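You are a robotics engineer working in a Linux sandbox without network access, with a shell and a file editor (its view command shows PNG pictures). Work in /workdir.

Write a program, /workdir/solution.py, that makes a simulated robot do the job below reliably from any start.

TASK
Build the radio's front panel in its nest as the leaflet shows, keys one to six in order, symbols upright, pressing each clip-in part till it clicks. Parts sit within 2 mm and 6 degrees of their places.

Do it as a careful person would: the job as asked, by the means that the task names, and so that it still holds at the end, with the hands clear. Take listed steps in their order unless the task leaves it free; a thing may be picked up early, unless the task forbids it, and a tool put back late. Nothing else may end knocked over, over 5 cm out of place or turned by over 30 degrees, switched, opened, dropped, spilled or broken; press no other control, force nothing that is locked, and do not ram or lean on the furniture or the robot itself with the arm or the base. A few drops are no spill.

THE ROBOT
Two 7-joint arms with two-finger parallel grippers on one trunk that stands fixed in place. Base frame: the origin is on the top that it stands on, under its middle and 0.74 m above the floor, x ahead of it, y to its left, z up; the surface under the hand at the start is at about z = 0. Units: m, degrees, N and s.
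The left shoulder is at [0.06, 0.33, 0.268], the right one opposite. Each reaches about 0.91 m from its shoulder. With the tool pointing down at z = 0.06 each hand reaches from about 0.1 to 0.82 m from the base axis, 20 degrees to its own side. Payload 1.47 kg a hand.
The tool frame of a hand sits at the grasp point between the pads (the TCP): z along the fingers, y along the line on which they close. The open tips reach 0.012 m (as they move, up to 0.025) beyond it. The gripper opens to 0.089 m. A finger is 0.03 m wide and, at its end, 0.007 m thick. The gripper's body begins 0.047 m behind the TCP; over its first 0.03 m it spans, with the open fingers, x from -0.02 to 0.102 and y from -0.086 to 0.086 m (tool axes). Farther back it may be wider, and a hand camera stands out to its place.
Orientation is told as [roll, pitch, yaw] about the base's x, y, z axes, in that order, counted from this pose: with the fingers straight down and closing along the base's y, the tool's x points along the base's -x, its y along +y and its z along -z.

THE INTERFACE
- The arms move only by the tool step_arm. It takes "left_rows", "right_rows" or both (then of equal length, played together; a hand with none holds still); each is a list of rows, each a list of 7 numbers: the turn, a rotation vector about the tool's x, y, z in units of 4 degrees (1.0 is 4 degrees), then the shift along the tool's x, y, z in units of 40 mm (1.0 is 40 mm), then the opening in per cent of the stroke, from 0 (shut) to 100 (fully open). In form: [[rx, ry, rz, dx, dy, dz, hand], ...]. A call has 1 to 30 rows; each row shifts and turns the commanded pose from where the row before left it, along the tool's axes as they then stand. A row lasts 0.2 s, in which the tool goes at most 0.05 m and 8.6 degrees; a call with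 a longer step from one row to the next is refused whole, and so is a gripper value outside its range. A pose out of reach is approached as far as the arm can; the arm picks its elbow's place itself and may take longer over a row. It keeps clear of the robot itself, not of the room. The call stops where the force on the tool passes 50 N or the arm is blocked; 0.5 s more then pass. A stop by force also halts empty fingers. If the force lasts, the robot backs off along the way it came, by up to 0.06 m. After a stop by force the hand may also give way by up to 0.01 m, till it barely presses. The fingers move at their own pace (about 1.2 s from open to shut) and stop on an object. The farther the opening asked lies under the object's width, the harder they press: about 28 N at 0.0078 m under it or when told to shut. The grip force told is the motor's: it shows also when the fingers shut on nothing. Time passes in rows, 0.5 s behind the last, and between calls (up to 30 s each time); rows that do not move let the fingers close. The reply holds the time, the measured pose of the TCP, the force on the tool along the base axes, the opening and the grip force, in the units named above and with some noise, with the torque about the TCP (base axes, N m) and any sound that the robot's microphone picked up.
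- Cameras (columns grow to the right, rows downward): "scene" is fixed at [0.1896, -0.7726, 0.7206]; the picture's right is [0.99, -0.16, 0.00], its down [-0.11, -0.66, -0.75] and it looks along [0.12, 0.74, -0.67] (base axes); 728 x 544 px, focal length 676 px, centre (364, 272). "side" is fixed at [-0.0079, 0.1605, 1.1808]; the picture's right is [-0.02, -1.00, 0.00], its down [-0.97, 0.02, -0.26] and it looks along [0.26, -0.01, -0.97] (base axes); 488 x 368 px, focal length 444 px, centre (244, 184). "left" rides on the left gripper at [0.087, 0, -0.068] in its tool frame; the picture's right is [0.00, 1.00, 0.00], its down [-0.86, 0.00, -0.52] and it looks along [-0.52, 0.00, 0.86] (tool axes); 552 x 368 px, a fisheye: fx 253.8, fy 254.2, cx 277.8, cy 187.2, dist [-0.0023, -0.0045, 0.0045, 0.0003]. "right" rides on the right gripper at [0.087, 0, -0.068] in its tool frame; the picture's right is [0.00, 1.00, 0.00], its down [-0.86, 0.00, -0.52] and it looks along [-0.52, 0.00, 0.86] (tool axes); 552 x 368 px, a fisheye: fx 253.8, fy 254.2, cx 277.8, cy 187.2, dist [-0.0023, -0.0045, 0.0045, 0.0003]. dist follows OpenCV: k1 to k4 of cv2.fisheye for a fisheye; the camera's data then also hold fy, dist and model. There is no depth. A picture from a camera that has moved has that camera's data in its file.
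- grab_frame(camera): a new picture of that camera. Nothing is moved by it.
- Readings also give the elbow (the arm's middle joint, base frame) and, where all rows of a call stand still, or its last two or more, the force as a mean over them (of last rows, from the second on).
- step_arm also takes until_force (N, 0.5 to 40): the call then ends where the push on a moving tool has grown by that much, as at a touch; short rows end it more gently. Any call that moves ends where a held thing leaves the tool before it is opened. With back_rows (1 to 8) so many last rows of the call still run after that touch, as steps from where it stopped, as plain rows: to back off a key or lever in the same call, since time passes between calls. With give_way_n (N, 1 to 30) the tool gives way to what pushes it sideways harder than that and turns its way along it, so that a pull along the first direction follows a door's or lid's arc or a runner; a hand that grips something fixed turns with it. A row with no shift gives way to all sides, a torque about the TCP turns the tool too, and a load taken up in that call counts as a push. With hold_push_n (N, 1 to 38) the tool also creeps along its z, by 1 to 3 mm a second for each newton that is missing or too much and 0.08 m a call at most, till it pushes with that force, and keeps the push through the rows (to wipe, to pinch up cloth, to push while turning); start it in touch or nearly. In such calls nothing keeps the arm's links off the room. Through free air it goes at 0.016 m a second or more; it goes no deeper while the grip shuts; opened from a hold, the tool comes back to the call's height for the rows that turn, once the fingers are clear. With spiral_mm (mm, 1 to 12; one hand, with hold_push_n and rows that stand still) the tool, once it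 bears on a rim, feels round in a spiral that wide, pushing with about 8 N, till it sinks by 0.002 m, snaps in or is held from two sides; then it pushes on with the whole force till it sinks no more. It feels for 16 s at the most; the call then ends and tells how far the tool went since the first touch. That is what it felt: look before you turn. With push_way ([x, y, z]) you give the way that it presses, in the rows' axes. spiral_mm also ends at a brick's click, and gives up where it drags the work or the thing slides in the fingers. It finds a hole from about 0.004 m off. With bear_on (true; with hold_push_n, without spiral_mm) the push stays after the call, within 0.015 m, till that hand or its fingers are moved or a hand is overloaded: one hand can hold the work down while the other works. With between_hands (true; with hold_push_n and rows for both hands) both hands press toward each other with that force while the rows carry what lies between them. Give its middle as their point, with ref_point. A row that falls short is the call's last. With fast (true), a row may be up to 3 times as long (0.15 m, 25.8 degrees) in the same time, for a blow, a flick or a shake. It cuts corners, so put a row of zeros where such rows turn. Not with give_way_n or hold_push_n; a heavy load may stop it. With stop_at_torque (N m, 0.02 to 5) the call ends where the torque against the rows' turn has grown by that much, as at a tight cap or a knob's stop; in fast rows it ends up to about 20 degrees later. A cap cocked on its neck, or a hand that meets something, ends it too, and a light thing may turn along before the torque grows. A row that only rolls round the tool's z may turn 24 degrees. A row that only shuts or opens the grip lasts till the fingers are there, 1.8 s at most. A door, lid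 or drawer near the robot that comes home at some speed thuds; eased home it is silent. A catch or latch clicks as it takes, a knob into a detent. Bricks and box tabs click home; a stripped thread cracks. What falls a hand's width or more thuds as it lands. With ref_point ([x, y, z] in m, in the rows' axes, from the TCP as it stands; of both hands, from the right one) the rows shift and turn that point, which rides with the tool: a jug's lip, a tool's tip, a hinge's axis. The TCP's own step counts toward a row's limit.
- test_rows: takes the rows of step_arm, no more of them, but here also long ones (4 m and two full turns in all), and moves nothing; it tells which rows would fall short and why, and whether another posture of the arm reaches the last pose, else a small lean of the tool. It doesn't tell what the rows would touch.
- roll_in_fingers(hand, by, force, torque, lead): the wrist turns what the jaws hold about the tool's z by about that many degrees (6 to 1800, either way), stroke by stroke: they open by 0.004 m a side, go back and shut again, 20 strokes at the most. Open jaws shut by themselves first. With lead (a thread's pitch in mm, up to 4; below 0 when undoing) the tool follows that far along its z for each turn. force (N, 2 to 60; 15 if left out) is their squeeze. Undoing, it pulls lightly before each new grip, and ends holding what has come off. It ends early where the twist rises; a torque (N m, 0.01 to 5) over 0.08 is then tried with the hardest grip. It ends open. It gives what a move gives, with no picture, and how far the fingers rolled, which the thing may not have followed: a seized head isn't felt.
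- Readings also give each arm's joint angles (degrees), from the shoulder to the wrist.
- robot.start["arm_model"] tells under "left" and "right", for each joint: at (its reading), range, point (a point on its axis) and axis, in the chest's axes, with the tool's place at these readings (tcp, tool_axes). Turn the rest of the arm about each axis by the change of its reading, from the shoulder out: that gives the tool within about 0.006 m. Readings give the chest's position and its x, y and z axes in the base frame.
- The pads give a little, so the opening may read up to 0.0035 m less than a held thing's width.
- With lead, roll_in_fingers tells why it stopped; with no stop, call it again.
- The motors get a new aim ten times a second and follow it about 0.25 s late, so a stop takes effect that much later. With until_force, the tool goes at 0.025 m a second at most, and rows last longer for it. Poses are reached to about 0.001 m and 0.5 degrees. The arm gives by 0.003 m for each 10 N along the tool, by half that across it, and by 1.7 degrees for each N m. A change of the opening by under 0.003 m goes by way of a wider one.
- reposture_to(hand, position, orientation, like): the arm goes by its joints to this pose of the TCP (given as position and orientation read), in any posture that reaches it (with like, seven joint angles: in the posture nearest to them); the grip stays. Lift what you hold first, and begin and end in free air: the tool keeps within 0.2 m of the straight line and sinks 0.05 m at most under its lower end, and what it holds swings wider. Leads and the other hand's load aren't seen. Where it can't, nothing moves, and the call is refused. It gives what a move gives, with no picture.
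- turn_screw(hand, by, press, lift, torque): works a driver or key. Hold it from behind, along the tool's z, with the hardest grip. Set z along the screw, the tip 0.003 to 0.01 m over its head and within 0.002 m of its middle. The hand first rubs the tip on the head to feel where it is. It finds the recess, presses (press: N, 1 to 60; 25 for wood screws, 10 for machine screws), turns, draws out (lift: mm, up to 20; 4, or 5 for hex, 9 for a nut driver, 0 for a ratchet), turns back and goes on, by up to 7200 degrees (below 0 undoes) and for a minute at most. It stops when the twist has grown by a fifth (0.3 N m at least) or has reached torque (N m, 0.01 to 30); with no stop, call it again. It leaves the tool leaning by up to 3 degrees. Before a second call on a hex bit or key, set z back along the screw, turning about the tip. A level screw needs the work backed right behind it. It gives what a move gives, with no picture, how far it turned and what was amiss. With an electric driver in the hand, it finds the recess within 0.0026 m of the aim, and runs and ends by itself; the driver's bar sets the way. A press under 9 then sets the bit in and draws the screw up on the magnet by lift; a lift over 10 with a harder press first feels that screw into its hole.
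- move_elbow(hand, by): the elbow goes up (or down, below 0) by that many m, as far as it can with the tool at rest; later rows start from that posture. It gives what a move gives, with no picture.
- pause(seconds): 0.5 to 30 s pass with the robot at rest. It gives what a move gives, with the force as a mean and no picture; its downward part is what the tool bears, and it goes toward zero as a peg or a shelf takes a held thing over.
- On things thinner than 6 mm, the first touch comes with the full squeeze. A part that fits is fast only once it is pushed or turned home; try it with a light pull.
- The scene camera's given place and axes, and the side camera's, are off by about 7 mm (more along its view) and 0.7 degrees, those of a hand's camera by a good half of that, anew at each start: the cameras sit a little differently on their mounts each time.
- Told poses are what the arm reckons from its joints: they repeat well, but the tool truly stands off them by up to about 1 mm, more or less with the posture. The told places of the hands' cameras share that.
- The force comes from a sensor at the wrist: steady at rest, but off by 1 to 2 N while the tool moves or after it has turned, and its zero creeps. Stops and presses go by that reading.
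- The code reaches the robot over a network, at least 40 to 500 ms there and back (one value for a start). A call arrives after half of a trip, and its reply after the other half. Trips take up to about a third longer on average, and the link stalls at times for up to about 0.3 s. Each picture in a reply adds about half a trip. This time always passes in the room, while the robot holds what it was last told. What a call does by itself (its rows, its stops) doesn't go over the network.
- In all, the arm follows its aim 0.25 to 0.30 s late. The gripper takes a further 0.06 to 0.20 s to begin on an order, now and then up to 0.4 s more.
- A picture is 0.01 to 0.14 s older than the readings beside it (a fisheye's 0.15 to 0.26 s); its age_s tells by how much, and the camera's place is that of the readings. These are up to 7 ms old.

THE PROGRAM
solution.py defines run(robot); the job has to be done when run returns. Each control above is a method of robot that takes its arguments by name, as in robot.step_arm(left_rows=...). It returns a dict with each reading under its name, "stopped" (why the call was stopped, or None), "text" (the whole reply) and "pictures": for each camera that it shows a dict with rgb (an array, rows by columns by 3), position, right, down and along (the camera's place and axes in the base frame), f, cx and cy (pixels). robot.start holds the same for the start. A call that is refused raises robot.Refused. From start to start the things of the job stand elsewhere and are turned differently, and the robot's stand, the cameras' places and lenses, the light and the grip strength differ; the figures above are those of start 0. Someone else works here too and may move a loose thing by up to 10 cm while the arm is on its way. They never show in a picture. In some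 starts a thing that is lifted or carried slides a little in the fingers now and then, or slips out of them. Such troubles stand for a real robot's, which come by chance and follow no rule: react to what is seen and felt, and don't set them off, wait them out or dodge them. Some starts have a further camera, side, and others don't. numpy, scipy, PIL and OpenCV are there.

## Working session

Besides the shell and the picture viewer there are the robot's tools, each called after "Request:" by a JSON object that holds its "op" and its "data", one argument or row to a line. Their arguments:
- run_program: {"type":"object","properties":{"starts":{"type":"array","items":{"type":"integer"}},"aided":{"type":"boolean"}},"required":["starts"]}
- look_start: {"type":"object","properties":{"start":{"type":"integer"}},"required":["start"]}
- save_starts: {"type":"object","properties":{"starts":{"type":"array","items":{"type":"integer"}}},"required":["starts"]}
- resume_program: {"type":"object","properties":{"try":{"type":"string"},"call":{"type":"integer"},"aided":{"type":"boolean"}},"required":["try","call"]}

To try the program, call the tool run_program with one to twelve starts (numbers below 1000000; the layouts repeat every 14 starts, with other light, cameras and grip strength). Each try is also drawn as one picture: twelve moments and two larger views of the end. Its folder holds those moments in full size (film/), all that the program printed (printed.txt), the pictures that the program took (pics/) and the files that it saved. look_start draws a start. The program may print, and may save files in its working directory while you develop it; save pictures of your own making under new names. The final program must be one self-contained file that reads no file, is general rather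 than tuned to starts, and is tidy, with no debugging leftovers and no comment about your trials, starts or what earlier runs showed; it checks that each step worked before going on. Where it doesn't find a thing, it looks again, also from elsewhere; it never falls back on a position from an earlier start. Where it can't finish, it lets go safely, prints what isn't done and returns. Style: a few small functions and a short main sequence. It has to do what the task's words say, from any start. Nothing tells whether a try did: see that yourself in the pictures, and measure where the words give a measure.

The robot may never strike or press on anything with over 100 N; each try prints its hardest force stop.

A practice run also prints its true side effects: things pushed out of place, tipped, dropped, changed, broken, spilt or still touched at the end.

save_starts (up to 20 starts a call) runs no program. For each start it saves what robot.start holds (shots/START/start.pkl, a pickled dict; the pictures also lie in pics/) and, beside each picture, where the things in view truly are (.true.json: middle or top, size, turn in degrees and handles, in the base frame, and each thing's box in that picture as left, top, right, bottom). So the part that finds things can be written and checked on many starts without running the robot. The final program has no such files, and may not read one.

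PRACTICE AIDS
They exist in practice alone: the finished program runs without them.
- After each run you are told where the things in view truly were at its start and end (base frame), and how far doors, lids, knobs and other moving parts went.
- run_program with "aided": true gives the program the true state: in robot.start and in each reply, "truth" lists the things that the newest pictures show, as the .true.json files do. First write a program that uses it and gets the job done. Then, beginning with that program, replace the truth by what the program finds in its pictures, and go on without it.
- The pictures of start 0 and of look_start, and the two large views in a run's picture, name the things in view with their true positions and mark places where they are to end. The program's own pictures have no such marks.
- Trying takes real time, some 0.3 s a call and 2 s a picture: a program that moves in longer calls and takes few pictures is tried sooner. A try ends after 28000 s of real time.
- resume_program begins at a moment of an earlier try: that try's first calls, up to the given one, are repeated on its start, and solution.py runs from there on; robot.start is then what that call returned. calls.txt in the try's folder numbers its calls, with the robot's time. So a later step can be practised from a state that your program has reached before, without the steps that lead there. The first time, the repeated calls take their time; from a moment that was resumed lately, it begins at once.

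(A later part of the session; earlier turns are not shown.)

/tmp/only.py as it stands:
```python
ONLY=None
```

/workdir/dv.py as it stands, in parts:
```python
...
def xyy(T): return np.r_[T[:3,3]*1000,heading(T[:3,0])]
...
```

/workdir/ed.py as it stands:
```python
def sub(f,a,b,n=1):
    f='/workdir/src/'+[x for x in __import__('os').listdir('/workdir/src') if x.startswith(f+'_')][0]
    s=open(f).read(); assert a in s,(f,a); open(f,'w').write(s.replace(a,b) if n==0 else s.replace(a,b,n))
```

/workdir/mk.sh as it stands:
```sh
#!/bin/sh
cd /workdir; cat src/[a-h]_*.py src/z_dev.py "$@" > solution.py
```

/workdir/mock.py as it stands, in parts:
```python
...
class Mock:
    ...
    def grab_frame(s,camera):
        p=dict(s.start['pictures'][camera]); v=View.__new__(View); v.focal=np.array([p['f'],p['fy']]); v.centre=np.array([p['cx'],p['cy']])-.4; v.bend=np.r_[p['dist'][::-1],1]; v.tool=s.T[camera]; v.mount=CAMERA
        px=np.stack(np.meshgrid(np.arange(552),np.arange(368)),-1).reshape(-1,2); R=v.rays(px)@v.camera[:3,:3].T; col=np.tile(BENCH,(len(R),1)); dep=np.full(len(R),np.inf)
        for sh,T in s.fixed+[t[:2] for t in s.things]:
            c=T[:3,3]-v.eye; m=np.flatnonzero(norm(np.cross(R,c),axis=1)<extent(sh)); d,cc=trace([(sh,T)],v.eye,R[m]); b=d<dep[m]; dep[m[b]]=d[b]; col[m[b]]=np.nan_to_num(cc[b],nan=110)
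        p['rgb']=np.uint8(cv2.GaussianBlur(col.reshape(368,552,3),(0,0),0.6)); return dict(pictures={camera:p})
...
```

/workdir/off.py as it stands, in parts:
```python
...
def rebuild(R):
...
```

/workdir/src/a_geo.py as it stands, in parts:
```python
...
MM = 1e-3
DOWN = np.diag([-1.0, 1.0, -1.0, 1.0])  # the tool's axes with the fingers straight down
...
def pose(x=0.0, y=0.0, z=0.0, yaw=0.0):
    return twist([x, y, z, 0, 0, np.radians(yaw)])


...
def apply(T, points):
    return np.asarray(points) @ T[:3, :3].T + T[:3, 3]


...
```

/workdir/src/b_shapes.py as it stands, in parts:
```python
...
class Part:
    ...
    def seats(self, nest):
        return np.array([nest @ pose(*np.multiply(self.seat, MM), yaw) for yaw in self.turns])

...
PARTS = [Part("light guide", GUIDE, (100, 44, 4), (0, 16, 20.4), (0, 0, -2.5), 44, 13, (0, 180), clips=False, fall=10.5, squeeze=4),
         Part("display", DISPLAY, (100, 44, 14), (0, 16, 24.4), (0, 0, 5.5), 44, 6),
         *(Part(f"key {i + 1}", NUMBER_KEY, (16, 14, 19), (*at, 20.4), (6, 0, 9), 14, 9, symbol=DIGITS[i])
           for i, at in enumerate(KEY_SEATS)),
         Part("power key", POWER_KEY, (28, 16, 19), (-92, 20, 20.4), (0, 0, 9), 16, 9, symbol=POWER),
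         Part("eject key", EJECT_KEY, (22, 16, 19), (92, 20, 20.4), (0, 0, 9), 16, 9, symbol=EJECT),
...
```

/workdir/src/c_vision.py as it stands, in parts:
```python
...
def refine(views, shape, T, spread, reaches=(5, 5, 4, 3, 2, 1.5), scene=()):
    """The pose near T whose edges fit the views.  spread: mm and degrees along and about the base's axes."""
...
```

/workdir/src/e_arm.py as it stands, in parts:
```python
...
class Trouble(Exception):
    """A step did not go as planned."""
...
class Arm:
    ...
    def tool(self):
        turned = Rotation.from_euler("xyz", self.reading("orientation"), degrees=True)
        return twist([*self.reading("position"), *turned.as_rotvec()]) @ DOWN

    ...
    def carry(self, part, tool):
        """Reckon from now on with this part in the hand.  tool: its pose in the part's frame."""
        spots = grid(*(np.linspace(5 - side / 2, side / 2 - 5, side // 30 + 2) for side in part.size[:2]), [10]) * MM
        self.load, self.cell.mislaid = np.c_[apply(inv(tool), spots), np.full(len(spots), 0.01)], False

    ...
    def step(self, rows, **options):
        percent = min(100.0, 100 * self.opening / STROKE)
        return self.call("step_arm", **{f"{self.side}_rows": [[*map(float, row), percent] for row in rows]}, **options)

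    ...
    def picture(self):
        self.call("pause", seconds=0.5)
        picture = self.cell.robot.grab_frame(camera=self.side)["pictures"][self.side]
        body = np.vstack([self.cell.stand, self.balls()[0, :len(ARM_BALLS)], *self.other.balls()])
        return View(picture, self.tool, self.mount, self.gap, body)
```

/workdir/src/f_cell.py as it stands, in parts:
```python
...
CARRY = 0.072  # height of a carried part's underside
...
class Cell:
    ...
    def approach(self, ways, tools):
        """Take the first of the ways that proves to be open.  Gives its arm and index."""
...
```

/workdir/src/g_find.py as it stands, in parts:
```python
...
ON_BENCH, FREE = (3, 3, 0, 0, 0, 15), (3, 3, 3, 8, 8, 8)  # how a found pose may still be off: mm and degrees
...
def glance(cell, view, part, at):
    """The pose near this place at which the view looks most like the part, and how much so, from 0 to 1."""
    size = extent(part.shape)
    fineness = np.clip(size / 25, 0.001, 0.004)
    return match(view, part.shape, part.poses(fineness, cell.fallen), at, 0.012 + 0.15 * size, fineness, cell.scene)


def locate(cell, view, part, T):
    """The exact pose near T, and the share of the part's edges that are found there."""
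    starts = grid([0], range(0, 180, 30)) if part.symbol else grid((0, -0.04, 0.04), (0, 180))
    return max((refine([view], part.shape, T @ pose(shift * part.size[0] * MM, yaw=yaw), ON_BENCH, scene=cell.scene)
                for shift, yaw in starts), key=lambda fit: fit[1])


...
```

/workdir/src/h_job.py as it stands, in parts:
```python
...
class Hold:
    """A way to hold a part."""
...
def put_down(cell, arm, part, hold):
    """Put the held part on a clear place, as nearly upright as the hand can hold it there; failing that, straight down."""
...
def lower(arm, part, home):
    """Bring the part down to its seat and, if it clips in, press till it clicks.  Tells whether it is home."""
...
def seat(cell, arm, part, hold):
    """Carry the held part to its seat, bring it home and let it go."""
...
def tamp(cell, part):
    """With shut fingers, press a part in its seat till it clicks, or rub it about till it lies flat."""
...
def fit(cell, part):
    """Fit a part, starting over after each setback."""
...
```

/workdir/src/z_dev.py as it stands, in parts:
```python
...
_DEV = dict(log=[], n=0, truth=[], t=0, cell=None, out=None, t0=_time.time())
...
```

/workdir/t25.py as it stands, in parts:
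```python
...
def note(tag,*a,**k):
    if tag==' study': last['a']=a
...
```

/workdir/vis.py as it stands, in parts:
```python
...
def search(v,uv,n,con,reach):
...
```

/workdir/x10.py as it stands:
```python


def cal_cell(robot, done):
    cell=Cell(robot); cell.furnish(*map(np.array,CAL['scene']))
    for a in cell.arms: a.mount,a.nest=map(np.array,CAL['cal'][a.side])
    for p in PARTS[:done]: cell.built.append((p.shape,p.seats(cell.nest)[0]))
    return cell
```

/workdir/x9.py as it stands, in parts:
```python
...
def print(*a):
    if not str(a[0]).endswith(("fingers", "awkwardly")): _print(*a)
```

```bash
cd /workdir && python3 - <<'E'
import cv2,glob,numpy as np
R='runs/043_start301/pics'
ims=[]
for n in ('355_left','358_left','363_left'):
    im=cv2.imread(f'{R}/{n}.png'); cv2.putText(im,n,(4,16),0,0.6,(0,255,255)); ims.append(im)
cv2.imwrite('/tmp/a.png',np.hstack(ims))
E
sed -n 80,285p src/c_vision.py
```

```text
        return self.lens(apply(inv(self.camera), points))

    def rays(self, pixels):
        """Directions of pixels in the camera's frame."""
        flat = (pixels - self.centre) / self.focal
        angle = radius = norm(flat, axis=-1, keepdims=True) + 1e-12
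        for _ in range(4):
            angle = radius / np.polyval(self.bend, angle ** 2)
        return np.concatenate([flat / radius * np.sin(angle), np.cos(angle)], -1)

    def inside(self, pixels):
        size = np.array(self.rgb.shape[1::-1])
        return ((pixels > 4) & (pixels < size - 5)).all(-1) & (norm(pixels - self.centre, axis=-1) < 0.475 * size[0])

    def sees(self, points, scene=()):
        """Which points are in the picture, on a line to the bench that misses the robot and the scene."""
        seen = self.inside(self.project(points))
        rays = points[seen] - self.eye
        rays *= -self.eye[2] / rays[:, 2:]
        free, lengths = trace([*self.hand, *scene], self.eye, rays)[0] > 1, np.sum(rays ** 2, 1)
        for centre, radius in zip(self.body[:, :3] - self.eye, self.body[:, 3]):
            nearest = np.clip(rays @ centre / lengths, 0, 1)
            free &= nearest * (nearest * lengths - 2 * rays @ centre) + centre @ centre > radius ** 2
        seen[seen] = free
        return seen

    def edges(self, shape, T, reach, scene=()):
        """Where the edges of a shape, at T in the camera's frame, are found within reach pixels."""
        points, ways = np.vstack([prism.edges for prism in shape]).swapaxes(0, 1)
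        shown = self.inside(self.lens(apply(T, points)))
        points, ways = points[shown], ways[shown]
        pixels = self.lens(apply(T, points))
        across = (self.lens(apply(T, points + 1e-5 * ways)) - pixels)[:, ::-1] * [-1, 1]
        across /= norm(across, axis=1, keepdims=True) + 1e-12
        beside = pixels[:, None] + np.c_[[-1.5, -0.03, 0.03, 1.5]] * across[:, None]
        rays = self.rays(beside.reshape(-1, 2)) @ self.camera[:3, :3].T
        depth, colour = trace([(shape, self.camera @ T), *self.hand, *scene], self.eye, rays)
        jumps = np.diff(colour.reshape(-1, 4, 3), axis=1)
        sizes = norm(jumps, axis=2)
        plain = (sizes[:, 1] > 25) & (sizes[:, 0] + sizes[:, 2] < 1)
        plain &= depth.reshape(-1, 4)[:, 1:3].min(1) > norm(apply(T, points), axis=1) - 0.5 * MM
        points, pixels, across = points[plain], pixels[plain], across[plain]
        offset, strength = self.steepest(pixels, across, jumps[plain, 1] / sizes[plain, 1:2], reach)
        return points, pixels + offset[:, None] * across, across, ramp(strength, 3, 20)

    def steepest(self, pixels, across, contrast, reach):
        """Where, on a short line through each pixel, the colour changes fastest in the expected way."""
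        if not len(pixels):
            return np.zeros(0), np.zeros(0)
        steps = np.arange(-reach - 0.5, reach + 0.51, 0.25)
        colours = sample(self.rgb, pixels[:, None] + steps[:, None] * across[:, None], cv2.INTER_CUBIC)
        profile = np.einsum("nsc,nc->ns", colours, contrast)
        slope = profile[:, 4:] - profile[:, :-4]
        best = slope[:, 1:-1].argmax(1) + 1
        before, peak, after = (slope[np.arange(len(best)), best + k] for k in (-1, 0, 1))
        offset = steps[best + 2] + 0.125 * np.clip((before - after) / (before - 2 * peak + after - 1e-6), -1, 1)
        bleed = 0.25 * np.sign(contrast.sum(1))  # light bleeds into the darker side
        return offset + bleed, np.where(peak >= np.maximum(before, after), peak, 0)


def fit_edges(views, shape, place, spread, reaches, scene=(), start=0):
    """The numbers x, each about as large as its spread, that lay the shape's edges on those seen.

    place(x) gives the shape's pose in each view's camera frame.  The share of edges found is returned too.
    """
    def misfit(x):
        return np.concatenate([np.sum((view.lens(apply(T, points)) - pixels) * across, 1)
                               for view, T, (points, pixels, across, _) in zip(views, place(x * spread), found)])

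    x, unit = start / (spread + 1e-12), np.eye(len(spread))
    for reach in reaches:
        found = [view.edges(shape, T, reach, scene) for view, T in zip(views, place(x * spread))]
        strength = np.concatenate([edges[3] for edges in found])
        before = error = misfit(x)
        J = np.transpose([misfit(x + 1e-3 * e) - before for e in unit]) / 1e-3
        for power in (1, 1, 2, 2, 2, 2):
            weight = 4 * strength / (1 + (4 * error / reach) ** 2) ** power
            step = -np.linalg.solve(J.T @ (J * weight[:, None]) + unit, J.T @ (weight * before) + x)
            error = before + J @ step
        x = x + step
    return x * spread, np.sum((abs(error) < 0.8) & (strength > 0)) / (len(error) + 3)


def refine(views, shape, T, spread, reaches=(5, 5, 4, 3, 2, 1.5), scene=()):
    """The pose near T whose edges fit the views.  spread: mm and degrees along and about the base's axes."""
    def moved(x):
        return pose(*T[:3, 3]) @ twist(x) @ pose(*-T[:3, 3]) @ T

    x, share = fit_edges(views, shape, lambda x: [inv(view.camera) @ moved(x) for view in views],
                         np.r_[np.multiply(spread[:3], MM), np.radians(spread[3:])], reaches, scene)
    return moved(x), share


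def patch(frame, half, cell):
    """A square of points in the frame's x-y plane, as rows (y) by columns (x)."""
    steps = cell * np.arange(-round(half / cell), round(half / cell) + 1)
    return apply(frame, np.stack(np.meshgrid(steps, steps, [0]), -1)[:, :, 0])


def likeness(seen, known, shape, T, points, eye):
    """How well, from 0 to 1, each window of the seen features looks like the shape as it shows on the points from eye."""
    drawn = features(trace([(shape, T)], eye, (points - eye).reshape(-1, 3))[1].reshape(points.shape))
    margin = np.ones([2 * round(MARGIN / norm(points[0, 1] - points[0, 0])) + 1] * 2)
    counts = cv2.dilate(np.float32(drawn[..., 0] > 0), margin) * ~np.isnan(drawn[..., 0])
    drawn, seen = np.nan_to_num(drawn), seen * known[..., None]
    power = np.sum(drawn ** 2, -1)
    both = cv2.matchTemplate(np.dstack([np.sum(seen ** 2, -1), known]), np.dstack([counts, 0.8 * power]), cv2.TM_CCORR)
    return 2 * cv2.matchTemplate(seen, drawn, cv2.TM_CCORR) / (both + 0.2 * power.sum())


def match(view, shape, poses, middle, radius, cell, scene=()):
    """The best fit, within radius of middle, of the shape in any of the poses (given about x = y = 0)."""
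    places, window = patch(pose(*middle), radius, cell), patch(pose(*middle), 1.1 * extent(shape) + MARGIN, cell)
    points = patch(pose(*middle), cell * (len(places) // 2 + len(window) // 2), cell)
    seen, known = sample(view.features, view.project(points)), view.sees(points, scene)
    scores = np.array([likeness(seen, known, shape, pose(*middle[:2]) @ T, window, view.eye) for T in poses])
    best, row, column = np.unravel_index(scores.argmax(), scores.shape)
    return pose(*places[row, column, :2]) @ poses[best], scores.max()


def evidence(view, shape, points, scene):
    """From -1 to 1, how much better the shape's colours explain what is seen on the points than the scene does."""
    seen = sample(view.features, view.project(points))
    drawn = features(trace(scene, view.eye, (points - view.eye).reshape(-1, 3))[1].reshape(points.shape))
    unlike = np.min([norm(seen - features(np.float32(prism.top)), axis=-1) for prism in shape], 0)
    return np.float32(np.nan_to_num(ramp(norm(seen - drawn, axis=-1), 0.2, 0.8) - ramp(unlike, 0.3, 0.9)) * view.sees(points))


def facing(view, T):
    return (view.eye - T[:3, 3]) @ T[:3, 2] / norm(view.eye - T[:3, 3])


def mismatch(view, shape, T):
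    """How far the colours seen on the shape are from its own."""
    points = apply(T, outline(shape)[::3] * [[[0.3]], [[0.6]], [[0.9]]])
    depth, colour = trace([(shape, T)], view.eye, (points - view.eye).reshape(-1, 3))
    errors = norm(sample(view.features, view.project(points)).reshape(-1, 4) - features(colour), axis=1)
    return np.mean(np.nan_to_num(errors, nan=0.3) * (depth < np.inf) * view.sees(points).ravel())


def marking(view, part, T):
    """How clearly, from 0 to 1, the view shows print on the part's top.  Half, if it can't show the top."""
    top = apply(T, grid(*(np.linspace(-0.3, 0.3, 15) * side for side in part.size[:2]), part.size[2:]) * MM)
    contrast = np.ptp(np.percentile(tints(sample(view.rgb, view.project(top[None])))[0], (5, 95)))
    return 0.5 + (ramp(contrast, 0.3, 0.8) - 0.5) * ramp(facing(view, T), 0.15, 0.45)


def hunt(views, part, frame, spans, scene, random):
    """Rough poses, within spans of the frame's origin, that lay the part on what the views show of its colours.

    Random poses are bred for this; the best is given with its like-shaped turns, and how well it does from -1 to 1.
    """
    def lookup(image, points):
        return sample(image, points[..., :2] / cell + len(image) // 2)

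    def cover(points):
        shown = np.array([lookup(image, eye + (points - eye) * eye[2] / (eye[2] - points[..., 2:])) for image, eye in zip(images, eyes)])
        return shown[..., :solid].mean((0, 2)) - np.maximum(shown[..., solid:].min(0), 0).mean(1)

    cell = np.clip((max(spans) + extent(part.shape)) / 100, 0.0007, 0.002)
    plane = patch(frame, max(spans) + extent(part.shape) + 0.02, cell)
    ground = np.float32(heights(scene, plane) - frame[2, 3])
    images = [evidence(view, part.shape, plane, scene) for view in views]
    eyes = apply(inv(frame), [view.eye for view in views])
    spots = grid(*(np.linspace(-0.46, 0.46, 6 + min(side // 12, 10)) * side for side in part.size[:2]), [0]) * MM
    spots[:, 2] = heights([(part.shape, np.eye(4))], spots)
    spots = np.vstack([spots[spots[:, 2] > 0] * (1, 1, level) for level in (0.05, 0.95)]) - part.middle
    around = np.delete(grid(*[(-1, 0, 1)] * 3), 13, 0) * (np.array(part.size) / 2 + 3) * MM
    solid, spots = len(spots), np.vstack([spots, around])
    # The genes: x, y, height over the ground, yaw, pitch, roll, face.
    low, high = np.array([*np.negative(spans), 0, -360, -45, -45, 0]), np.array([*spans, 0.02, 360, 45, 45, 5.99])
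    genes = random.uniform(low, high, (4000, 7)) * [1, 1, 0.5, 0.5, 0.2, 0.2, 1]
    for spread in np.geomspace(1, 0.08, 14):
        turns = Rotation.from_euler("ZYX", genes[:, 3:6], degrees=True).as_matrix() @ FACES[np.int32(genes[:, 6]), :3, :3]
        places = genes[:, None, :3] * [1, 1, 0]
        points = spots @ turns.swapaxes(1, 2)
        places[:, 0, 2] = (lookup(ground, points + places) - points[..., 2])[:, :solid].max(1) + genes[:, 2]
        scores = cover(points + places) - 3 * genes[:, 2] - 0.002 * norm(genes[:, 4:6], axis=1)
        best, genes = scores.argmax(), genes[np.argsort(-scores)[:50]]
        steps = random.normal(size=(500, 7)) * [0.008, 0.008, 0.005, 20, 12, 12, 0] * spread
        genes = np.vstack([genes, np.clip(np.repeat(genes, 10, 0) + steps, low, high)])
    T = pose(*places[best, 0])
    T[:3, :3] = turns[best]
    variants = np.array([pose(yaw=yaw) @ face for yaw in (0, 90, 180, 270) for face in FACES])
    alike = abs(abs(variants[:, :3, :3] @ part.size) - part.size).max(1) < 7
    return frame @ T @ variants[alike] @ pose(*-part.middle), cover((points + places)[[best]])[0]


def read_symbol(view, T, parts):
    """Guesses, best first, of which key stands at T: how well its symbol fits, the key and its pose."""
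    def detail(image):
        return image - cv2.GaussianBlur(image, (0, 0), 9)

    guesses = []
    for yaw in (0, 90, 180, 270):
        top = patch(T @ pose(z=0.019, yaw=yaw), 0.0075, 0.0001)
        seen = detail(cv2.GaussianBlur(sample(view.rgb, view.project(top), cv2.INTER_CUBIC).mean(-1), (0, 0), 2))
        for part in parts:
            drawn = np.zeros((151, 151), np.float32)
            cv2.polylines(drawn, [np.int32(np.reshape(stroke, (-1, 2)) + 75.5) for stroke in part.symbol], False, 1, 15)
            scores = cv2.matchTemplate(seen[10:-10, 10:-10], detail(cv2.GaussianBlur(drawn, (0, 0), 5))[28:-28, 28:-28], cv2.TM_CCOEFF_NORMED)
            _, score, _, at = cv2.minMaxLoc(scores)
            guesses.append((score, part, T @ pose(yaw=yaw) @ pose(*np.subtract(at, 18) * 0.0001)))
    return sorted(guesses, key=lambda guess: -guess[0])
```

View /tmp/a.png

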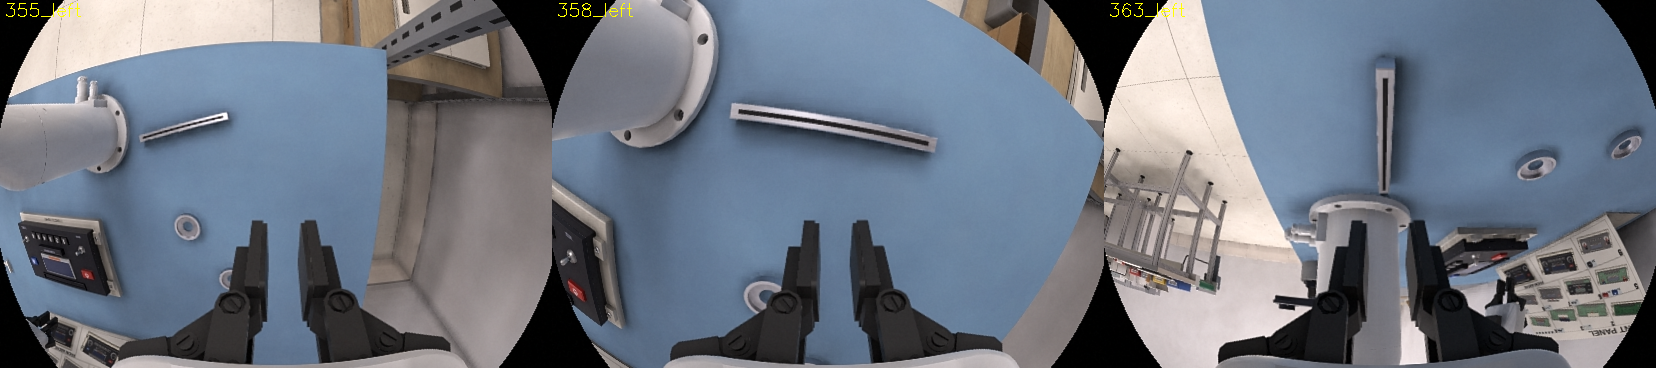

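```bash
cd /workdir && python3 off.py runs/043_start301 && python3 - <<'E'
import sys; sys.path.insert(0,'/workdir')
from off import *
cell,V=rebuild('runs/043_start301')
part=PARTS[11]
for p in PARTS[:11]: cell.built.append((p.shape,p.seats(cell.nest)[0]))
v=V[52]; T,s=glance(cell,v,part,np.array([0.062,0.483,0.006])); T,s=glance(cell,v,part,apply(T,part.middle)); T,sh=locate(cell,v,part,T); print(xyy(T),s,sh)
now,sh=refine([V[53]],part.shape,T,ON_BENCH,scene=cell.built); print(xyy(now),sh)
print([xyy(a.nest) for a in cell.arms])
E
cat > x12.py <<'E'


def dev_main(robot):
    cell=cal_cell(robot,11); part=PARTS[11]; arm=cell.arms[0]
    arm.picture(); note('now',arm.tool@DOWN,arm.gap,part=part)
    robot.grab_frame(camera='scene'); note('now',arm.tool@DOWN,arm.gap,part=part)
    note('t',[t for t in _DEV['truth'] if 'trim' in t['name']])
E
./mk.sh cal_last.py x10.py x12.py
```

```text
[287.91 168.96   0.   -90.14] [ -1.68 219.83   0.     1.54]
[ 62.94 483.75   0.   100.29] 0.90397424 0.9302949061662198
[ 62.58 482.71   0.   100.27] 0.8186813186813187
[array([287.91, 168.96,   0.  , -90.14]), array([287.09, 170.  ,   0.  , -89.78])]
```

Request:
{"op": "resume_program", "data": {
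  "try": "043_start301",
  "call": 323,
  "aided": true
}}

```text
start 301: the program ran to its end; ended at 652 s after 3 calls; force stops 0; side effects: fascia trim is still touched; picture: runs/044_start301/film.png
truly, at the start (base frame, m): white light guide middle [0.387, -0.118, 0.008], turned -98.0 degrees; silver knob ring middle [0.21, 0.479, 0.004], turned -124.0 degrees; silver knob ring middle [0.301, 0.542, 0.004], turned -37.0 degrees; display middle [0.521, -0.084, 0.007], turned -4.0 degrees; number one key middle [0.181, -0.048, 0.01], turned -151.0 degrees; number two key middle [0.351, -0.015, 0.01], turned -73.0 degrees; number three key middle [0.432, -0.009, 0.01], turned -48.0 degrees; number four key middle [0.166, 0.046, 0.01], turned -96.0 degrees; number five key middle [0.152, -0.108, 0.01], turned -81.0 degrees; number six key middle [0.441, 0.031, 0.01], turned -58.0 degrees; red power key middle [0.231, -0.23, 0.01], turned -131.0 degrees; blue eject key middle [0.207, -0.148, 0.01], turned -23.0 degrees; black bezel middle [0.473, 0.49, 0.009], turned 5.0 degrees; silver slot trim middle [0.062, 0.483, 0.006], turned -80.0 degrees; black fascia knob middle [0.117, -0.019, 0.01], turned 96.0 degrees; black fascia knob middle [0.321, -0.288, 0.01], turned 62.0 degrees
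truly, at the end (base frame, m): white light guide middle [0.303, 0.17, 0.022], turned -90.0 degrees; silver knob ring middle [0.21, 0.479, 0.004], turned -124.0 degrees; silver knob ring middle [0.301, 0.542, 0.004], turned -37.0 degrees; display middle [0.303, 0.17, 0.031], turned -90.0 degrees; number one key middle [0.241, 0.225, 0.03], turned -90.0 degrees; number two key middle [0.241, 0.203, 0.03], turned -90.0 degrees; number three key middle [0.241, 0.181, 0.03], turned -90.0 degrees; number four key middle [0.241, 0.159, 0.03], turned -90.0 degrees; number five key middle [0.241, 0.137, 0.03], turned -90.0 degrees; number six key middle [0.241, 0.115, 0.03], turned -90.0 degrees; red power key middle [0.307, 0.262, 0.03], turned -90.0 degrees; blue eject key middle [0.307, 0.078, 0.03], turned -90.0 degrees; black bezel middle [0.287, 0.17, 0.037], turned -90.0 degrees; silver slot trim middle [0.341, 0.168, 0.078], turned -90.0 degrees; black fascia knob middle [0.117, -0.019, 0.01], turned 96.0 degrees; black fascia knob middle [0.321, -0.288, 0.01], turned 62.0 degrees
dev: robot time 651.0 real 855 cpu 1 MB 192
```

```bash
cd /workdir && cp sol_v3.txt solution.py; cat runs/044_start301/notes.txt | cut -c1-500
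```

```text
651s #2 now <340.6 172.0 107.4 | 0.3 -30.0 -90.5> 0.010  TRUE [341. 168.  78.] -90.0 0
651s #3 now <340.6 172.0 107.4 | 0.3 -30.0 -90.5> 0.010  TRUE [341. 168.  78.] -90.0 0
651s #3 t [{'name': 'silver slot trim', 'centre': [0.341, 0.168, 0.078], 'size': [0.136, 0.01, 0.012], 'yaw': -90.0, 'tilt': 0, 'foot_top_z': [0.072, 0.084]}]
```

```bash
cd /workdir && python3 - <<'E'
from ed import sub
sub('h',''', hold_push_n=5, push_way=(-arm.tool[2, :3]).tolist())''',''', hold_push_n=5)''')
sub('e','''        """Play rows in which the tool finds its own height, and go on from where it ends."""
        self.step(rows, **options)''','''        """Play rows in which the tool presses straight down and finds its own height, and go on from where it ends."""
        self.step(rows, push_way=(-self.aim[2, :3]).tolist(), **options)''')
sub('h','''    if part.fall or not home:
        tamp(cell, part)

''','''    if part.fall or not home:
        tamp(cell, part)
    if part.clips and cell.sounds.count("snap") == clicks:
        cell.mislaid = True
        raise Trouble("it has not clicked")

''')
sub('h','''    _, index = cell.approach(ways, above)
    home = lower(arm, part, homes[index])''','''    _, index = cell.approach(ways, above)
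    clicks = cell.sounds.count("snap")
    home = lower(arm, part, homes[index], clicks)''')
sub('h','''def lower(arm, part, home):''','''def lower(arm, part, home, clicks):''')
sub('h','''    entry, clicks = pose(z=part.entry * MM) @ home, arm.cell.sounds.count("snap")''','''    entry = pose(z=part.entry * MM) @ home''')
E
cat > x12.py <<'E'


def dev_main(robot):
    cell=cal_cell(robot,11); part=PARTS[11]; arm=cell.arms[0]; arm.opening=0.0
    T=pose(z=CARRY-part.seat[2]*MM)@part.seats(arm.nest)[0]
    hold=Hold(inv(T)@arm.tool,0.01,0,True); arm.carry(part,hold.tool)
    arm.nest=pose(*OFF)@arm.nest
    global attempt
    orig=attempt
    def first(cell,part):
        if cell.setbacks==0:
            cell.sightings.append(np.zeros(3))
            try: return seat(cell,arm,part,hold)
            finally:
                arm.nest=inv(pose(*OFF))@arm.nest
                if len(arm.load): put_down(cell,arm,part,hold)
        return orig(cell,part)
    attempt=first
    fit(cell,part)
    arm.picture(); note('after',cell.sounds,part=part)
E
echo "OFF=(0,0,0)" > /tmp/only.py; ./mk.sh cal_last.py x10.py x12.py /tmp/only.py
```

```text
(no output)
```

Request:
{"op": "resume_program", "data": {
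  "try": "043_start301",
  "call": 323,
  "aided": true
}}

```text
start 301: the program ran to its end; ended at 698 s after 23 calls; force stops 0; side effects: none; picture: runs/045_start301/film.png
truly, at the start (base frame, m): white light guide middle [0.387, -0.118, 0.008], turned -98.0 degrees; silver knob ring middle [0.21, 0.479, 0.004], turned -124.0 degrees; silver knob ring middle [0.301, 0.542, 0.004], turned -37.0 degrees; display middle [0.521, -0.084, 0.007], turned -4.0 degrees; number one key middle [0.181, -0.048, 0.01], turned -151.0 degrees; number two key middle [0.351, -0.015, 0.01], turned -73.0 degrees; number three key middle [0.432, -0.009, 0.01], turned -48.0 degrees; number four key middle [0.166, 0.046, 0.01], turned -96.0 degrees; number five key middle [0.152, -0.108, 0.01], turned -81.0 degrees; number six key middle [0.441, 0.031, 0.01], turned -58.0 degrees; red power key middle [0.231, -0.23, 0.01], turned -131.0 degrees; blue eject key middle [0.207, -0.148, 0.01], turned -23.0 degrees; black bezel middle [0.473, 0.49, 0.009], turned 5.0 degrees; silver slot trim middle [0.062, 0.483, 0.006], turned -80.0 degrees; black fascia knob middle [0.117, -0.019, 0.01], turned 96.0 degrees; black fascia knob middle [0.321, -0.288, 0.01], turned 62.0 degrees
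truly, at the end (base frame, m): silver knob ring middle [0.21, 0.479, 0.004], turned -124.0 degrees; silver knob ring middle [0.301, 0.542, 0.004], turned -37.0 degrees; display middle [0.303, 0.17, 0.031], turned -90.0 degrees; number one key middle [0.241, 0.225, 0.03], turned -90.0 degrees; number two key middle [0.241, 0.203, 0.03], turned -90.0 degrees; number three key middle [0.241, 0.181, 0.03], turned -90.0 degrees; number four key middle [0.241, 0.159, 0.03], turned -90.0 degrees; number five key middle [0.241, 0.137, 0.03], turned -90.0 degrees; number six key middle [0.241, 0.115, 0.03], turned -90.0 degrees; red power key middle [0.307, 0.262, 0.03], turned -90.0 degrees; blue eject key middle [0.307, 0.078, 0.03], turned -90.0 degrees; black bezel middle [0.287, 0.17, 0.037], turned -90.0 degrees; silver slot trim middle [0.34, 0.17, 0.04], turned -90.0 degrees; black fascia knob middle [0.117, -0.019, 0.01], turned 96.0 degrees; black fascia knob middle [0.321, -0.288, 0.01], turned 62.0 degrees; leaflet middle [0.602, 0.174, 0.133], turned -89.0 degrees
dev: robot time 697.4 real 82 cpu 1 MB 193
```

```bash
cd /workdir && cp sol_v3.txt solution.py; grep -v -E 'variant|examine' runs/045_start301/notes.txt | cut -c1-230 | head -70
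```

```text
0s #0 == slot trim 
      . #1 650.9 repo l [340.6 172.  107.5] [0.3, -30.0, -90.5] F[-0.1, 0.0, -0.2] g10.0/27.9  
      . #2 652.9 step l [340.7 172.   81.3] [0.3, -30.0, -90.4] F[0.0, 0.0, -0.2] g10.0/28.3  
      . #3 653.9 step l [340.8 172.1  77.9] [0.3, -29.9, -90.5] F[-0.2, -0.2, 0.1] g10.0/28.3  
      . #4 656.5 step l [341.  171.7  72.9] [0.3, -30.0, -90.4] F[-0.4, 0.1, 1.0] g10.0/27.2 stopped in row 10 (left hand): the force on the tool changed by as much as was asked; the commanded pose now l 
656s #4  down [ 0.3 -0.3  3.5]  TRUE [341. 167.  44.] -90.0 1
      . #5 658.5 step l [341.  171.8  72.7] [0.3, -30.0, -90.4] F[-0.9, 0.8, 1.2] g10.0/27.5 stopped in row 6 (left hand): the force on the tool changed by as much as was asked; the commanded pose now li 
658s #5  more <-1.8 0.3 -2.8 | -0.1 0.0 -0.1> 15 
      . #6 661.0 step l [340.3 171.7  71. ] [-0.1, -30.0, -90.3] F[-1.0, 0.3, 1.2] g10.0/28.1 stopped in row 9 (left hand): the force on the tool changed by as much as was asked; the commanded pose now li 
661s #6  more <-1.1 -0.4 -1.2 | 0.3 0.0 -0.2> 21 
      . #7 664.2 step l [340.6 171.3  68.4] [-0.1, -30.1, -90.5] F[-2.0, 0.8, 1.8] g10.0/28.2 stopped in row 13 (left hand): the force on the tool changed by as much as was asked; the commanded pose now l 
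664s #7  more <-0.1 -0.1 1.2 | 0.4 -0.1 -0.0> 28 
      . #8 669.2 step l [339.7 174.1  66.9] [0.3, -30.1, -90.0] F[-0.4, 0.0, 1.2] g10.0/27.8 stopped in row 10 (left hand): it sank and bears again, or is held from two sides; the commanded pose is now t 
669s #8  spiral [-1.   2.1 -2.5]  TRUE [340. 170.  41.] -90.0 0
      . #9 671.2 step l [339.7 174.2  66.8] [0.3, -30.1, -90.0] F[-0.7, 0.6, 2.0] g10.0/28.0 stopped in row 6 (left hand): the force on the tool changed by as much as was asked; the commanded pose now li 
671s #9  more <3.2 -1.0 1.2 | -0.3 -0.1 -0.4> 15 
      . #10 673.3 step l [339.9 174.3  66.8] [0.1, -30.0, -90.0] F[-0.6, 0.6, 2.3] g10.0/27.9 stopped in row 7 (left hand): the force on the tool changed by as much as was asked; the commanded pose now li 
673s #10  more <3.3 -0.8 1.1 | -0.1 0.0 -0.4> 21 
      . #11 675.9 step l [339.9 174.3  66.9] [0.1, -30.0, -90.0] F[-0.6, 0.5, 2.1] g10.0/28.1 stopped in row 9 (left hand): the force on the tool changed by as much as was asked; the commanded pose now li 
676s #11  more <3.2 -0.8 1.0 | -0.1 0.0 -0.4> 28 
      . #12 677.0 step l [339.8 174.3  66.7] [0.1, -30.0, -90.0] F[0.1, 0.2, 0.0] g14.0/0.0  
      . #13 678.6 step l [339.4 190.1  99.2] [0.3, -30.0, -90.0] F[0.0, 0.2, -0.4] g14.0/0.0  
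      . #14 680.5 repo l [341.3 168.3  99.8] [0.0, -0.3, 179.8] F[-0.3, -0.1, -0.2] g14.0/0.0  
      . #15 681.6 step l [341.4 168.3  99.8] [0.0, -0.3, 179.9] F[-0.1, 0.1, -0.1] g0.0/23.3  
      . #16 682.6 step l [341.3 168.9  85.9] [0.0, -0.3, 180.0] F[-0.2, 0.1, 0.0] g0.0/22.8  
      . #17 687.0 step l [341.8 168.2  70.4] [0.0, -0.3, 179.9] F[-0.3, 0.1, 0.9] g0.0/22.1 stopped in row 18 (left hand): the force on the tool changed by as much as was asked; the commanded pose now l snap
687s #17  feel slot trim 0.000  TRUE [340. 170.  40.] -90.0 0
      . #18 689.3 step l [341.4 168.5  70.4] [0.0, -0.3, 179.9] F[0.0, -0.2, 0.8] g0.0/22.2 stopped in row 8 (left hand): the force on the tool changed by as much as was asked; the commanded pose now li 
689s #18  more <0.3 0.5 0.2 | 180.0 0.3 90.0> 15 snap
      . #19 691.8 step l [341.  168.8  70.4] [0.0, -0.3, 179.9] F[-0.7, 0.5, 1.3] g0.0/22.1 stopped in row 9 (left hand): the force on the tool changed by as much as was asked; the commanded pose now li 
692s #19  more <0.0 0.1 0.2 | 180.0 0.3 90.0> 21 snap
      . #20 694.8 step l [341.7 168.3  70.1] [0.1, -0.2, 179.9] F[0.2, -0.4, 0.7] g0.0/22.3 stopped in row 11 (left hand): the force on the tool changed by as much as was asked; the commanded pose now l pop
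695s #20  more <0.5 0.8 -0.1 | 179.9 0.2 90.0> 28 snappop
      . #21 696.1 step l [340.7 169.  100.5] [0.0, -0.2, 180.0] F[0.0, 0.0, -0.1] g0.0/23.3  
696s #21  done   TRUE [340. 170.  40.] -90.0 0
697s #23 after snappop  TRUE [340. 170.  40.] -90.0 0
```

```bash
cd /workdir && md5sum solution.py sol_v3.txt && python3 - <<'E'
import glob,re,collections,numpy as np
D=collections.defaultdict(list)
for f in sorted(glob.glob('runs/*/notes.txt')):
    part=None; cur=None
    for l in open(f):
        m=re.search(r'== (.*?) *$',l)
        if m: part=re.sub(r'key \d','key',m.group(1)).replace('left ','').replace('right ','')
        m=re.search(r'  down \[(.*?)\]',l)
        if m and 'put down' not in l:
            cur=[float(m.group(1).split()[2]),9,f[5:-10]]; D[part].append(cur)
        m=re.search(r'  more <.*> (\d+)',l)
        if m and cur: cur[1]=max(cur[1],int(m.group(1)))
        if '  spiral' in l and cur: cur[1]=99
        if ' done' in l or 'TROUBLE' in l: cur=None
for p,v in D.items():
    print(p,len(v),{F:(len(z),round(min(z),1),round(float(np.median(z)),1),round(max(z),1)) for F in (9,15,21,28,99) if (z:=[a[0] for a in v if a[1]==F])})
print([ (p,a) for p,v in D.items() for a in v if a[1]>=28])
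E
grep -l -E ' pop' runs/*/notes.txt runs/*/printed.txt; grep -h -E ' pop' runs/*/notes.txt runs/*/printed.txt | cut -c1-260 | head -20
```

```text
7841c011982f1d69b25a998bfff53061  solution.py
7841c011982f1d69b25a998bfff53061  sol_v3.txt
light guide 54 {9: (54, 5.9, 9.6, 10.7)}
display 55 {9: (37, -1.1, -0.3, 4.8), 15: (13, 0.2, 1.1, 1.4), 99: (5, -0.9, 0.5, 0.9)}
key 253 {9: (31, -0.8, -0.3, 2.1), 15: (198, -0.1, 0.9, 4.4), 21: (20, 0.5, 0.8, 1.3), 28: (1, 0.9, 0.9, 0.9), 99: (3, 0.9, 1.0, 4.7)}
power key 43 {9: (2, -0.5, 0.9, 2.2), 15: (39, 0.0, 0.8, 4.3), 21: (2, 3.3, 3.6, 4.0)}
eject key 43 {9: (3, -0.6, 0.0, 0.2), 15: (37, 0.4, 0.9, 4.0), 21: (2, 0.9, 1.8, 2.8), 28: (1, 0.7, 0.7, 0.7)}
bezel 43 {9: (42, -0.7, -0.2, 0.9), 99: (1, 8.7, 8.7, 8.7)}
slot trim 42 {9: (24, -1.5, -0.1, 1.4), 15: (8, 0.6, 1.7, 3.6), 21: (6, 0.8, 1.8, 2.9), 28: (1, 4.5, 4.5, 4.5), 99: (3, 1.4, 3.3, 3.5)}
ring 83 {9: (83, -0.8, 0.4, 8.9)}
knob 70 {9: (68, -1.4, -0.2, 0.7), 99: (2, 11.2, 12.9, 14.6)}
[('display', [0.49, 99, '022_start150']), ('display', [-0.86, 99, '022_start150']), ('display', [0.89, 99, '022_start150']), ('display', [0.32, 99, '022_start150']), ('display', [0.91, 99, '029_start224']), ('key', [0.9, 28, '022_start147']), ('key', [4.73, 99, '031_start252']), ('key', [0.9, 99, '031_start252']), ('key', [1.03, 99, '031_start252']), ('eject key', [0.7, 28, '022_start141']), ('bezel', [8.7, 99, '024_start179']), ('slot trim', [1.4, 99, '022_start145']), ('slot trim', [4.5, 28, '024_start171']), ('slot trim', [3.3, 99, '024_start181']), ('slot trim', [3.5, 99, '045_start301']), ('knob', [11.21, 99, '030_start240']), ('knob', [14.59, 99, '030_start246'])]
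runs/016_start14/notes.txt
runs/019_start4/notes.txt
runs/022_start142/notes.txt
runs/024_start171/notes.txt
runs/028_start222/notes.txt
runs/030_start242/notes.txt
runs/031_start253/notes.txt
runs/031_start263/notes.txt
runs/032_start270/notes.txt
runs/045_start301/notes.txt
runs/016_start14/printed.txt
      . #10 25.3 step r [240.7 114.8  67. ] [-0.1, -0.1, -90.1] F[-0.2, 0.0, -0.1] g14.0/20.0  pop
      . #13 33.5 step r [241.  114.9  67.4] [-0.1, -0.1, -90.1] F[0.0, 0.0, 0.1] g14.0/20.0  pop
      . #16 41.9 step r [240.7 115.2  65.8] [-0.1, -0.1, -90.1] F[0.1, 0.1, -0.2] g14.0/19.6  pop
      . #19 50.6 step r [240.4 115.1  66.1] [-0.1, -0.1, -90.1] F[-0.1, 0.3, 0.0] g14.0/19.7  pop
      . #22 59.8 step r [240.6 114.7  67.2] [-0.1, -0.1, -90.0] F[-0.1, 0.0, 0.0] g14.0/19.9  pop
      . #25 69.1 step r [241.  114.8  66.7] [-0.1, -0.1, -90.1] F[0.0, -0.2, -0.2] g14.0/20.1  pop
      . #28 78.3 step r [240.7 114.9  67. ] [-0.1, -0.1, -90.1] F[0.1, -0.2, -0.1] g14.0/19.9  pop
      . #31 88.8 step r [240.6 114.7  65.7] [-0.1, -0.1, -90.1] F[0.1, 0.2, 0.0] g14.0/19.5  pop
      . #290 598.1 step l [241.4 154.   57.7] [0.0, -15.4, 89.9] F[-0.4, 0.4, 1.0] g13.9/24.6 stopped in row 14 (left hand): the force on the tool changed by as much as was asked; the commanded pose now l pop
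598s #290  down [0.55 0.35 0.9 ] pop  TRUE [241. 159.  31.] -90.0 0
600s #291  more <-0.1 -0.3 0.2 | -0.1 -0.5 0.1> 15 pop
603s #292  more <-0.1 -0.4 0.5 | -0.1 -0.4 0.1> 21 popsnap
606s #294  done popsnap  TRUE [241. 159.  30.] -90.0 0
      . #394 790.9 step l [264.9 169.6  60. ] [-0.3, -0.1, 90.2] F[-0.1, 0.3, -0.3] g15.7/0.0  pop
      . #185 355.4 step r [241.3 153.4  54.8] [-0.1, 0.1, -90.2] F[0.1, 0.1, 0.3] g18.0/0.0  pop
      . #307 569.3 step l [340.1 165.3  67. ] [-0.1, 30.0, -90.0] F[-0.6, -1.6, 0.7] g10.1/28.1 stopped in row 14 (left hand): the force on the tool changed by as much as was asked; the commanded pose now l snap, pop
569s #307  more <-1.9 0.3 2.3 | 0.2 -0.1 -0.1> 28 napsnap, pop
      . #90 164.6 step l [303.1 164.5  60.2] [0.0, 30.0, -90.1] F[0.5, 0.0, 0.2] g47.2/0.1  pop
      . #480 921.5 step r [153.5 152.   28.9] [0.1, 54.8, 0.1] F[0.5, 0.1, 0.4] g25.9/0.0  pop
      . #130 258.7 step r [241.7 196.   54.5] [0.2, -0.1, -89.6] F[-0.1, -0.1, 0.0] g18.0/0.0  pop
```

```bash
cd /workdir && for r in 019_start4 022_start142 024_start171 028_start222 030_start242 031_start253 031_start263 032_start270; do echo "== $r: $(grep -c 'click is missing' runs/$r/printed.txt)"; n=$(grep -n -E '^      \..* pop' runs/$r/notes.txt | head -1 | cut -d: -f1); sed -n "$((n-2)),$((n+60))p" runs/$r/notes.txt | grep -E 'pop$|snap$| feel | == | done' | sed -E 's/stopped in row.*now l[a-z]*//' | cut -c1-150 | head -9; done
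```

```text
== 019_start4: 0
      . #290 598.1 step l [241.4 154.   57.7] [0.0, -15.4, 89.9] F[-0.4, 0.4, 1.0] g13.9/24.6  pop
600s #291  more <-0.1 -0.3 0.2 | -0.1 -0.5 0.1> 15 pop
      . #292 602.9 step l [241.2 153.9  56.3] [0.1, -15.6, 89.9] F[-1.3, 1.1, 3.3] g13.9/25.0  snap
603s #292  more <-0.1 -0.4 0.5 | -0.1 -0.4 0.1> 21 popsnap
606s #294  done popsnap  TRUE [241. 159.  30.] -90.0 0
606s #294 == key 5 
      . #312 639.4 step l [241.  135.   53.4] [0.0, -0.4, 90.0] F[-0.3, 1.4, 1.0] g13.9/24.2  snap
639s #312  more <-0.3 -0.2 0.5 | -0.0 -0.3 -0.2> 15 snap
644s #314  done snap  TRUE [241. 137.  30.] -90.0 0
== 022_start142: 0
      . #184 354.1 step r [241.3 152.6  54.1] [0.0, 0.2, -89.7] F[-0.1, -0.5, -0.2] g14.0/25.4  snap
354s #184  more <-0.3 0.2 0.4 | -0.1 0.1 -0.3> 15 snapsnapsnap
      . #185 355.4 step r [241.3 153.4  54.8] [-0.1, 0.1, -90.2] F[0.1, 0.1, 0.3] g18.0/0.0  pop
357s #186  done   TRUE [241. 159.  31.] -90.0 0
367s #190  feel key 4 0.001  TRUE [241. 159.  31.] -90.0 0
      . #191 369.8 step r [241.  159.7  63.5] [0.0, 0.1, -0.3] F[-0.3, 0.1, -0.2] g0.0/22.2 stopped in row 11 (right hand): the force on the tool chan
370s #191  more <-0.7 0.4 0.1 | 180.0 -0.1 -90.0> 15 psnappopsnap
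371s #192 == key 5 
      . #211 404.6 step r [241.2 131.5  53.9] [0.0, 0.0, -90.1] F[0.3, 1.6, -2.0] g14.0/25.4  snap
== 024_start171: 0
566s #306  more <-0.3 0.4 -1.1 | 0.1 -0.2 -0.0> 21 snapsnapsnap
      . #307 569.3 step l [340.1 165.3  67. ] [-0.1, 30.0, -90.0] F[-0.6, -1.6, 0.7] g10.1/28.1  snap, pop
569s #307  more <-1.9 0.3 2.3 | 0.2 -0.1 -0.1> 28 napsnap, pop
      . #308 570.9 step l [340.1 166.3  67. ] [-0.1, 30.0, -90.0] F[0.1, 0.2, 0.3] g14.1/0.0  snap
572s #309  done   TRUE [340. 170.  40.] -90.0 0
572s #309 == left ring 
601s #327  done   TRUE [255. 266.  38.] 122.0 0  TRUE [233. 619.   4.] -136.0 0
601s #327 == right ring 
631s #345  done   TRUE [255. 266.  38.] 122.0 0  TRUE [255.  74.  38.] 117.0 0
== 028_start222: 0
      . #89 163.6 step l [303.1 164.5  60.2] [0.0, 30.0, -90.1] F[0.2, 0.1, -0.1] g43.9/20.9  snap
      . #90 164.6 step l [303.1 164.5  60.2] [0.0, 30.0, -90.1] F[0.5, 0.0, 0.2] g47.2/0.1  pop
166s #91  done   TRUE [303. 170.  32.] -90.0 0
      . #95 176.3 step l [303.4 169.2  63.4] [0.0, -0.2, 179.8] F[-0.1, -0.2, 0.2] g0.0/18.2  snap
176s #95  feel display 0.001  TRUE [303. 170.  31.] -90.0 0
178s #96  more <0.5 0.8 0.3 | 180.0 0.2 89.9> 15 snappopsnap
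181s #97  more <0.6 0.9 0.2 | 180.0 0.0 90.0> 21 snappopsnap
184s #98  more <0.6 0.7 0.2 | 180.0 0.0 90.0> 28 snappopsnap
185s #99 == key 1 
== 030_start242: 0
      . #129 257.0 step r [241.7 196.   54.5] [0.2, -0.1, -90.1] F[-0.1, -0.1, 0.7] g13.9/24.8 stopped in row 10 (right hand): the force on the tool c
257s #129  more <0.5 -0.1 0.6 | -0.2 -0.0 0.4> 15 snapsnapsnap
      . #130 258.7 step r [241.7 196.   54.5] [0.2, -0.1, -89.6] F[-0.1, -0.1, 0.0] g18.0/0.0  pop
260s #131  done   TRUE [241. 203.  30.] -90.0 0
271s #135  feel key 2 -0.001  TRUE [241. 203.  29.] -90.0 0
      . #136 273.7 step r [241.4 203.3  63.1] [0.1, 0.0, 179.7] F[-0.4, -1.3, 2.8] g0.0/21.9 stopped in row 11 (right hand): the force on the tool cha
274s #136  more <-0.5 0.1 -0.3 | 179.9 0.0 90.0> 15 psnappopsnap
275s #137 == key 3 
      . #155 310.8 step r [242.1 174.7  54.3] [-0.1, -0.2, 90.0] F[0.0, 0.2, 0.4] g13.9/24.8 stopped in row 11 (right hand): the force on the tool cha
== 031_start253: 0
      . #156 317.6 step r [ 306.6 -160.6   53.1] [-0.3, 0.2, -45.1] F[0.0, 0.2, 0.5] g44.0/25.2 stopped in row 12 (right hand): the force on the tool 
      . #157 318.9 step r [ 306.1 -160.7   52.8] [0.0, 0.0, -44.8] F[-0.4, 0.2, 0.1] g47.9/0.0  pop
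321s #158  done   TRUE [ 306. -160.   31.] -45.0 0
      . #162 330.4 step r [ 305.8 -160.2   62.9] [-0.1, 0.0, -135.0] F[-0.3, -0.2, 0.7] g0.0/22.0 stopped in row 18 (right hand): the force on the too
330s #162  feel display 0.001  TRUE [ 306. -160.   31.] -45.0 0
332s #163  more <0.3 0.2 0.5 | -179.9 0.1 90.1> 15 snappopsnap
335s #164  more <0.3 0.5 0.5 | -179.9 0.0 90.1> 21 snappopsnap
338s #165  more <0.3 0.3 0.5 | -179.9 0.1 90.1> 28 snappopsnap
339s #166 == key 1 
== 031_start263: 0
      . #287 526.9 step l [241. 135.  57.] [-0.2, -15.2, -89.7] F[1.2, 1.0, -2.0] g14.1/24.2  snap
      . #288 527.9 step l [240.4 133.9  58. ] [-0.2, -15.2, -89.7] F[0.1, -0.1, -0.1] g17.2/0.0  pop
530s #289  done   TRUE [241. 137.  31.] -90.0 0
538s #293  feel key 5 0.001  TRUE [241. 137.  31.] -90.0 0
      . #294 540.5 step l [240.5 136.7  63.1] [0.0, 0.2, -180.0] F[0.2, 0.0, 0.8] g0.0/20.4  snap
540s #294  more <0.4 0.1 -0.3 | 180.0 -0.2 90.0> 15 psnappopsnap
542s #295 == key 6 
564s #310 == key 6 
== 032_start270: 0
      . #753 1559.1 step r [240.5 108.7  54.5] [-0.2, -0.3, 90.4] F[-0.5, 3.7, -0.4] g13.9/25.3 stopped in row 10 (right hand): the force on the tool 
1559s #753  more <-1.0 0.3 0.4 | 0.1 -0.5 -0.3> 15 snapsnapsnap
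      . #754 1560.8 step r [240.9 106.6  54.3] [-0.3, 0.2, 89.9] F[0.2, -0.1, -0.1] g18.0/0.0  pop
1562s #755  done   TRUE [241. 115.  30.] -90.0 0
1572s #759  feel key 6 -0.001  TRUE [241. 115.  29.] -90.0 0
      . #760 1574.7 step r [241.2 114.6  62.8] [0.1, 0.0, 179.9] F[-0.6, -1.2, 2.8] g0.0/22.4  snap
1575s #760  more <-0.3 0.3 -0.6 | 179.9 0.0 90.2> 15 psnappopsnap
1576s #761 == power key 
      . #778 1610.2 step r [306.6 265.4  56.7] [0.0, 14.6, 90.2] F[0.7, 0.9, 0.7] g16.0/25.5 stopped in row 14 (right hand): the force on the tool cha
```

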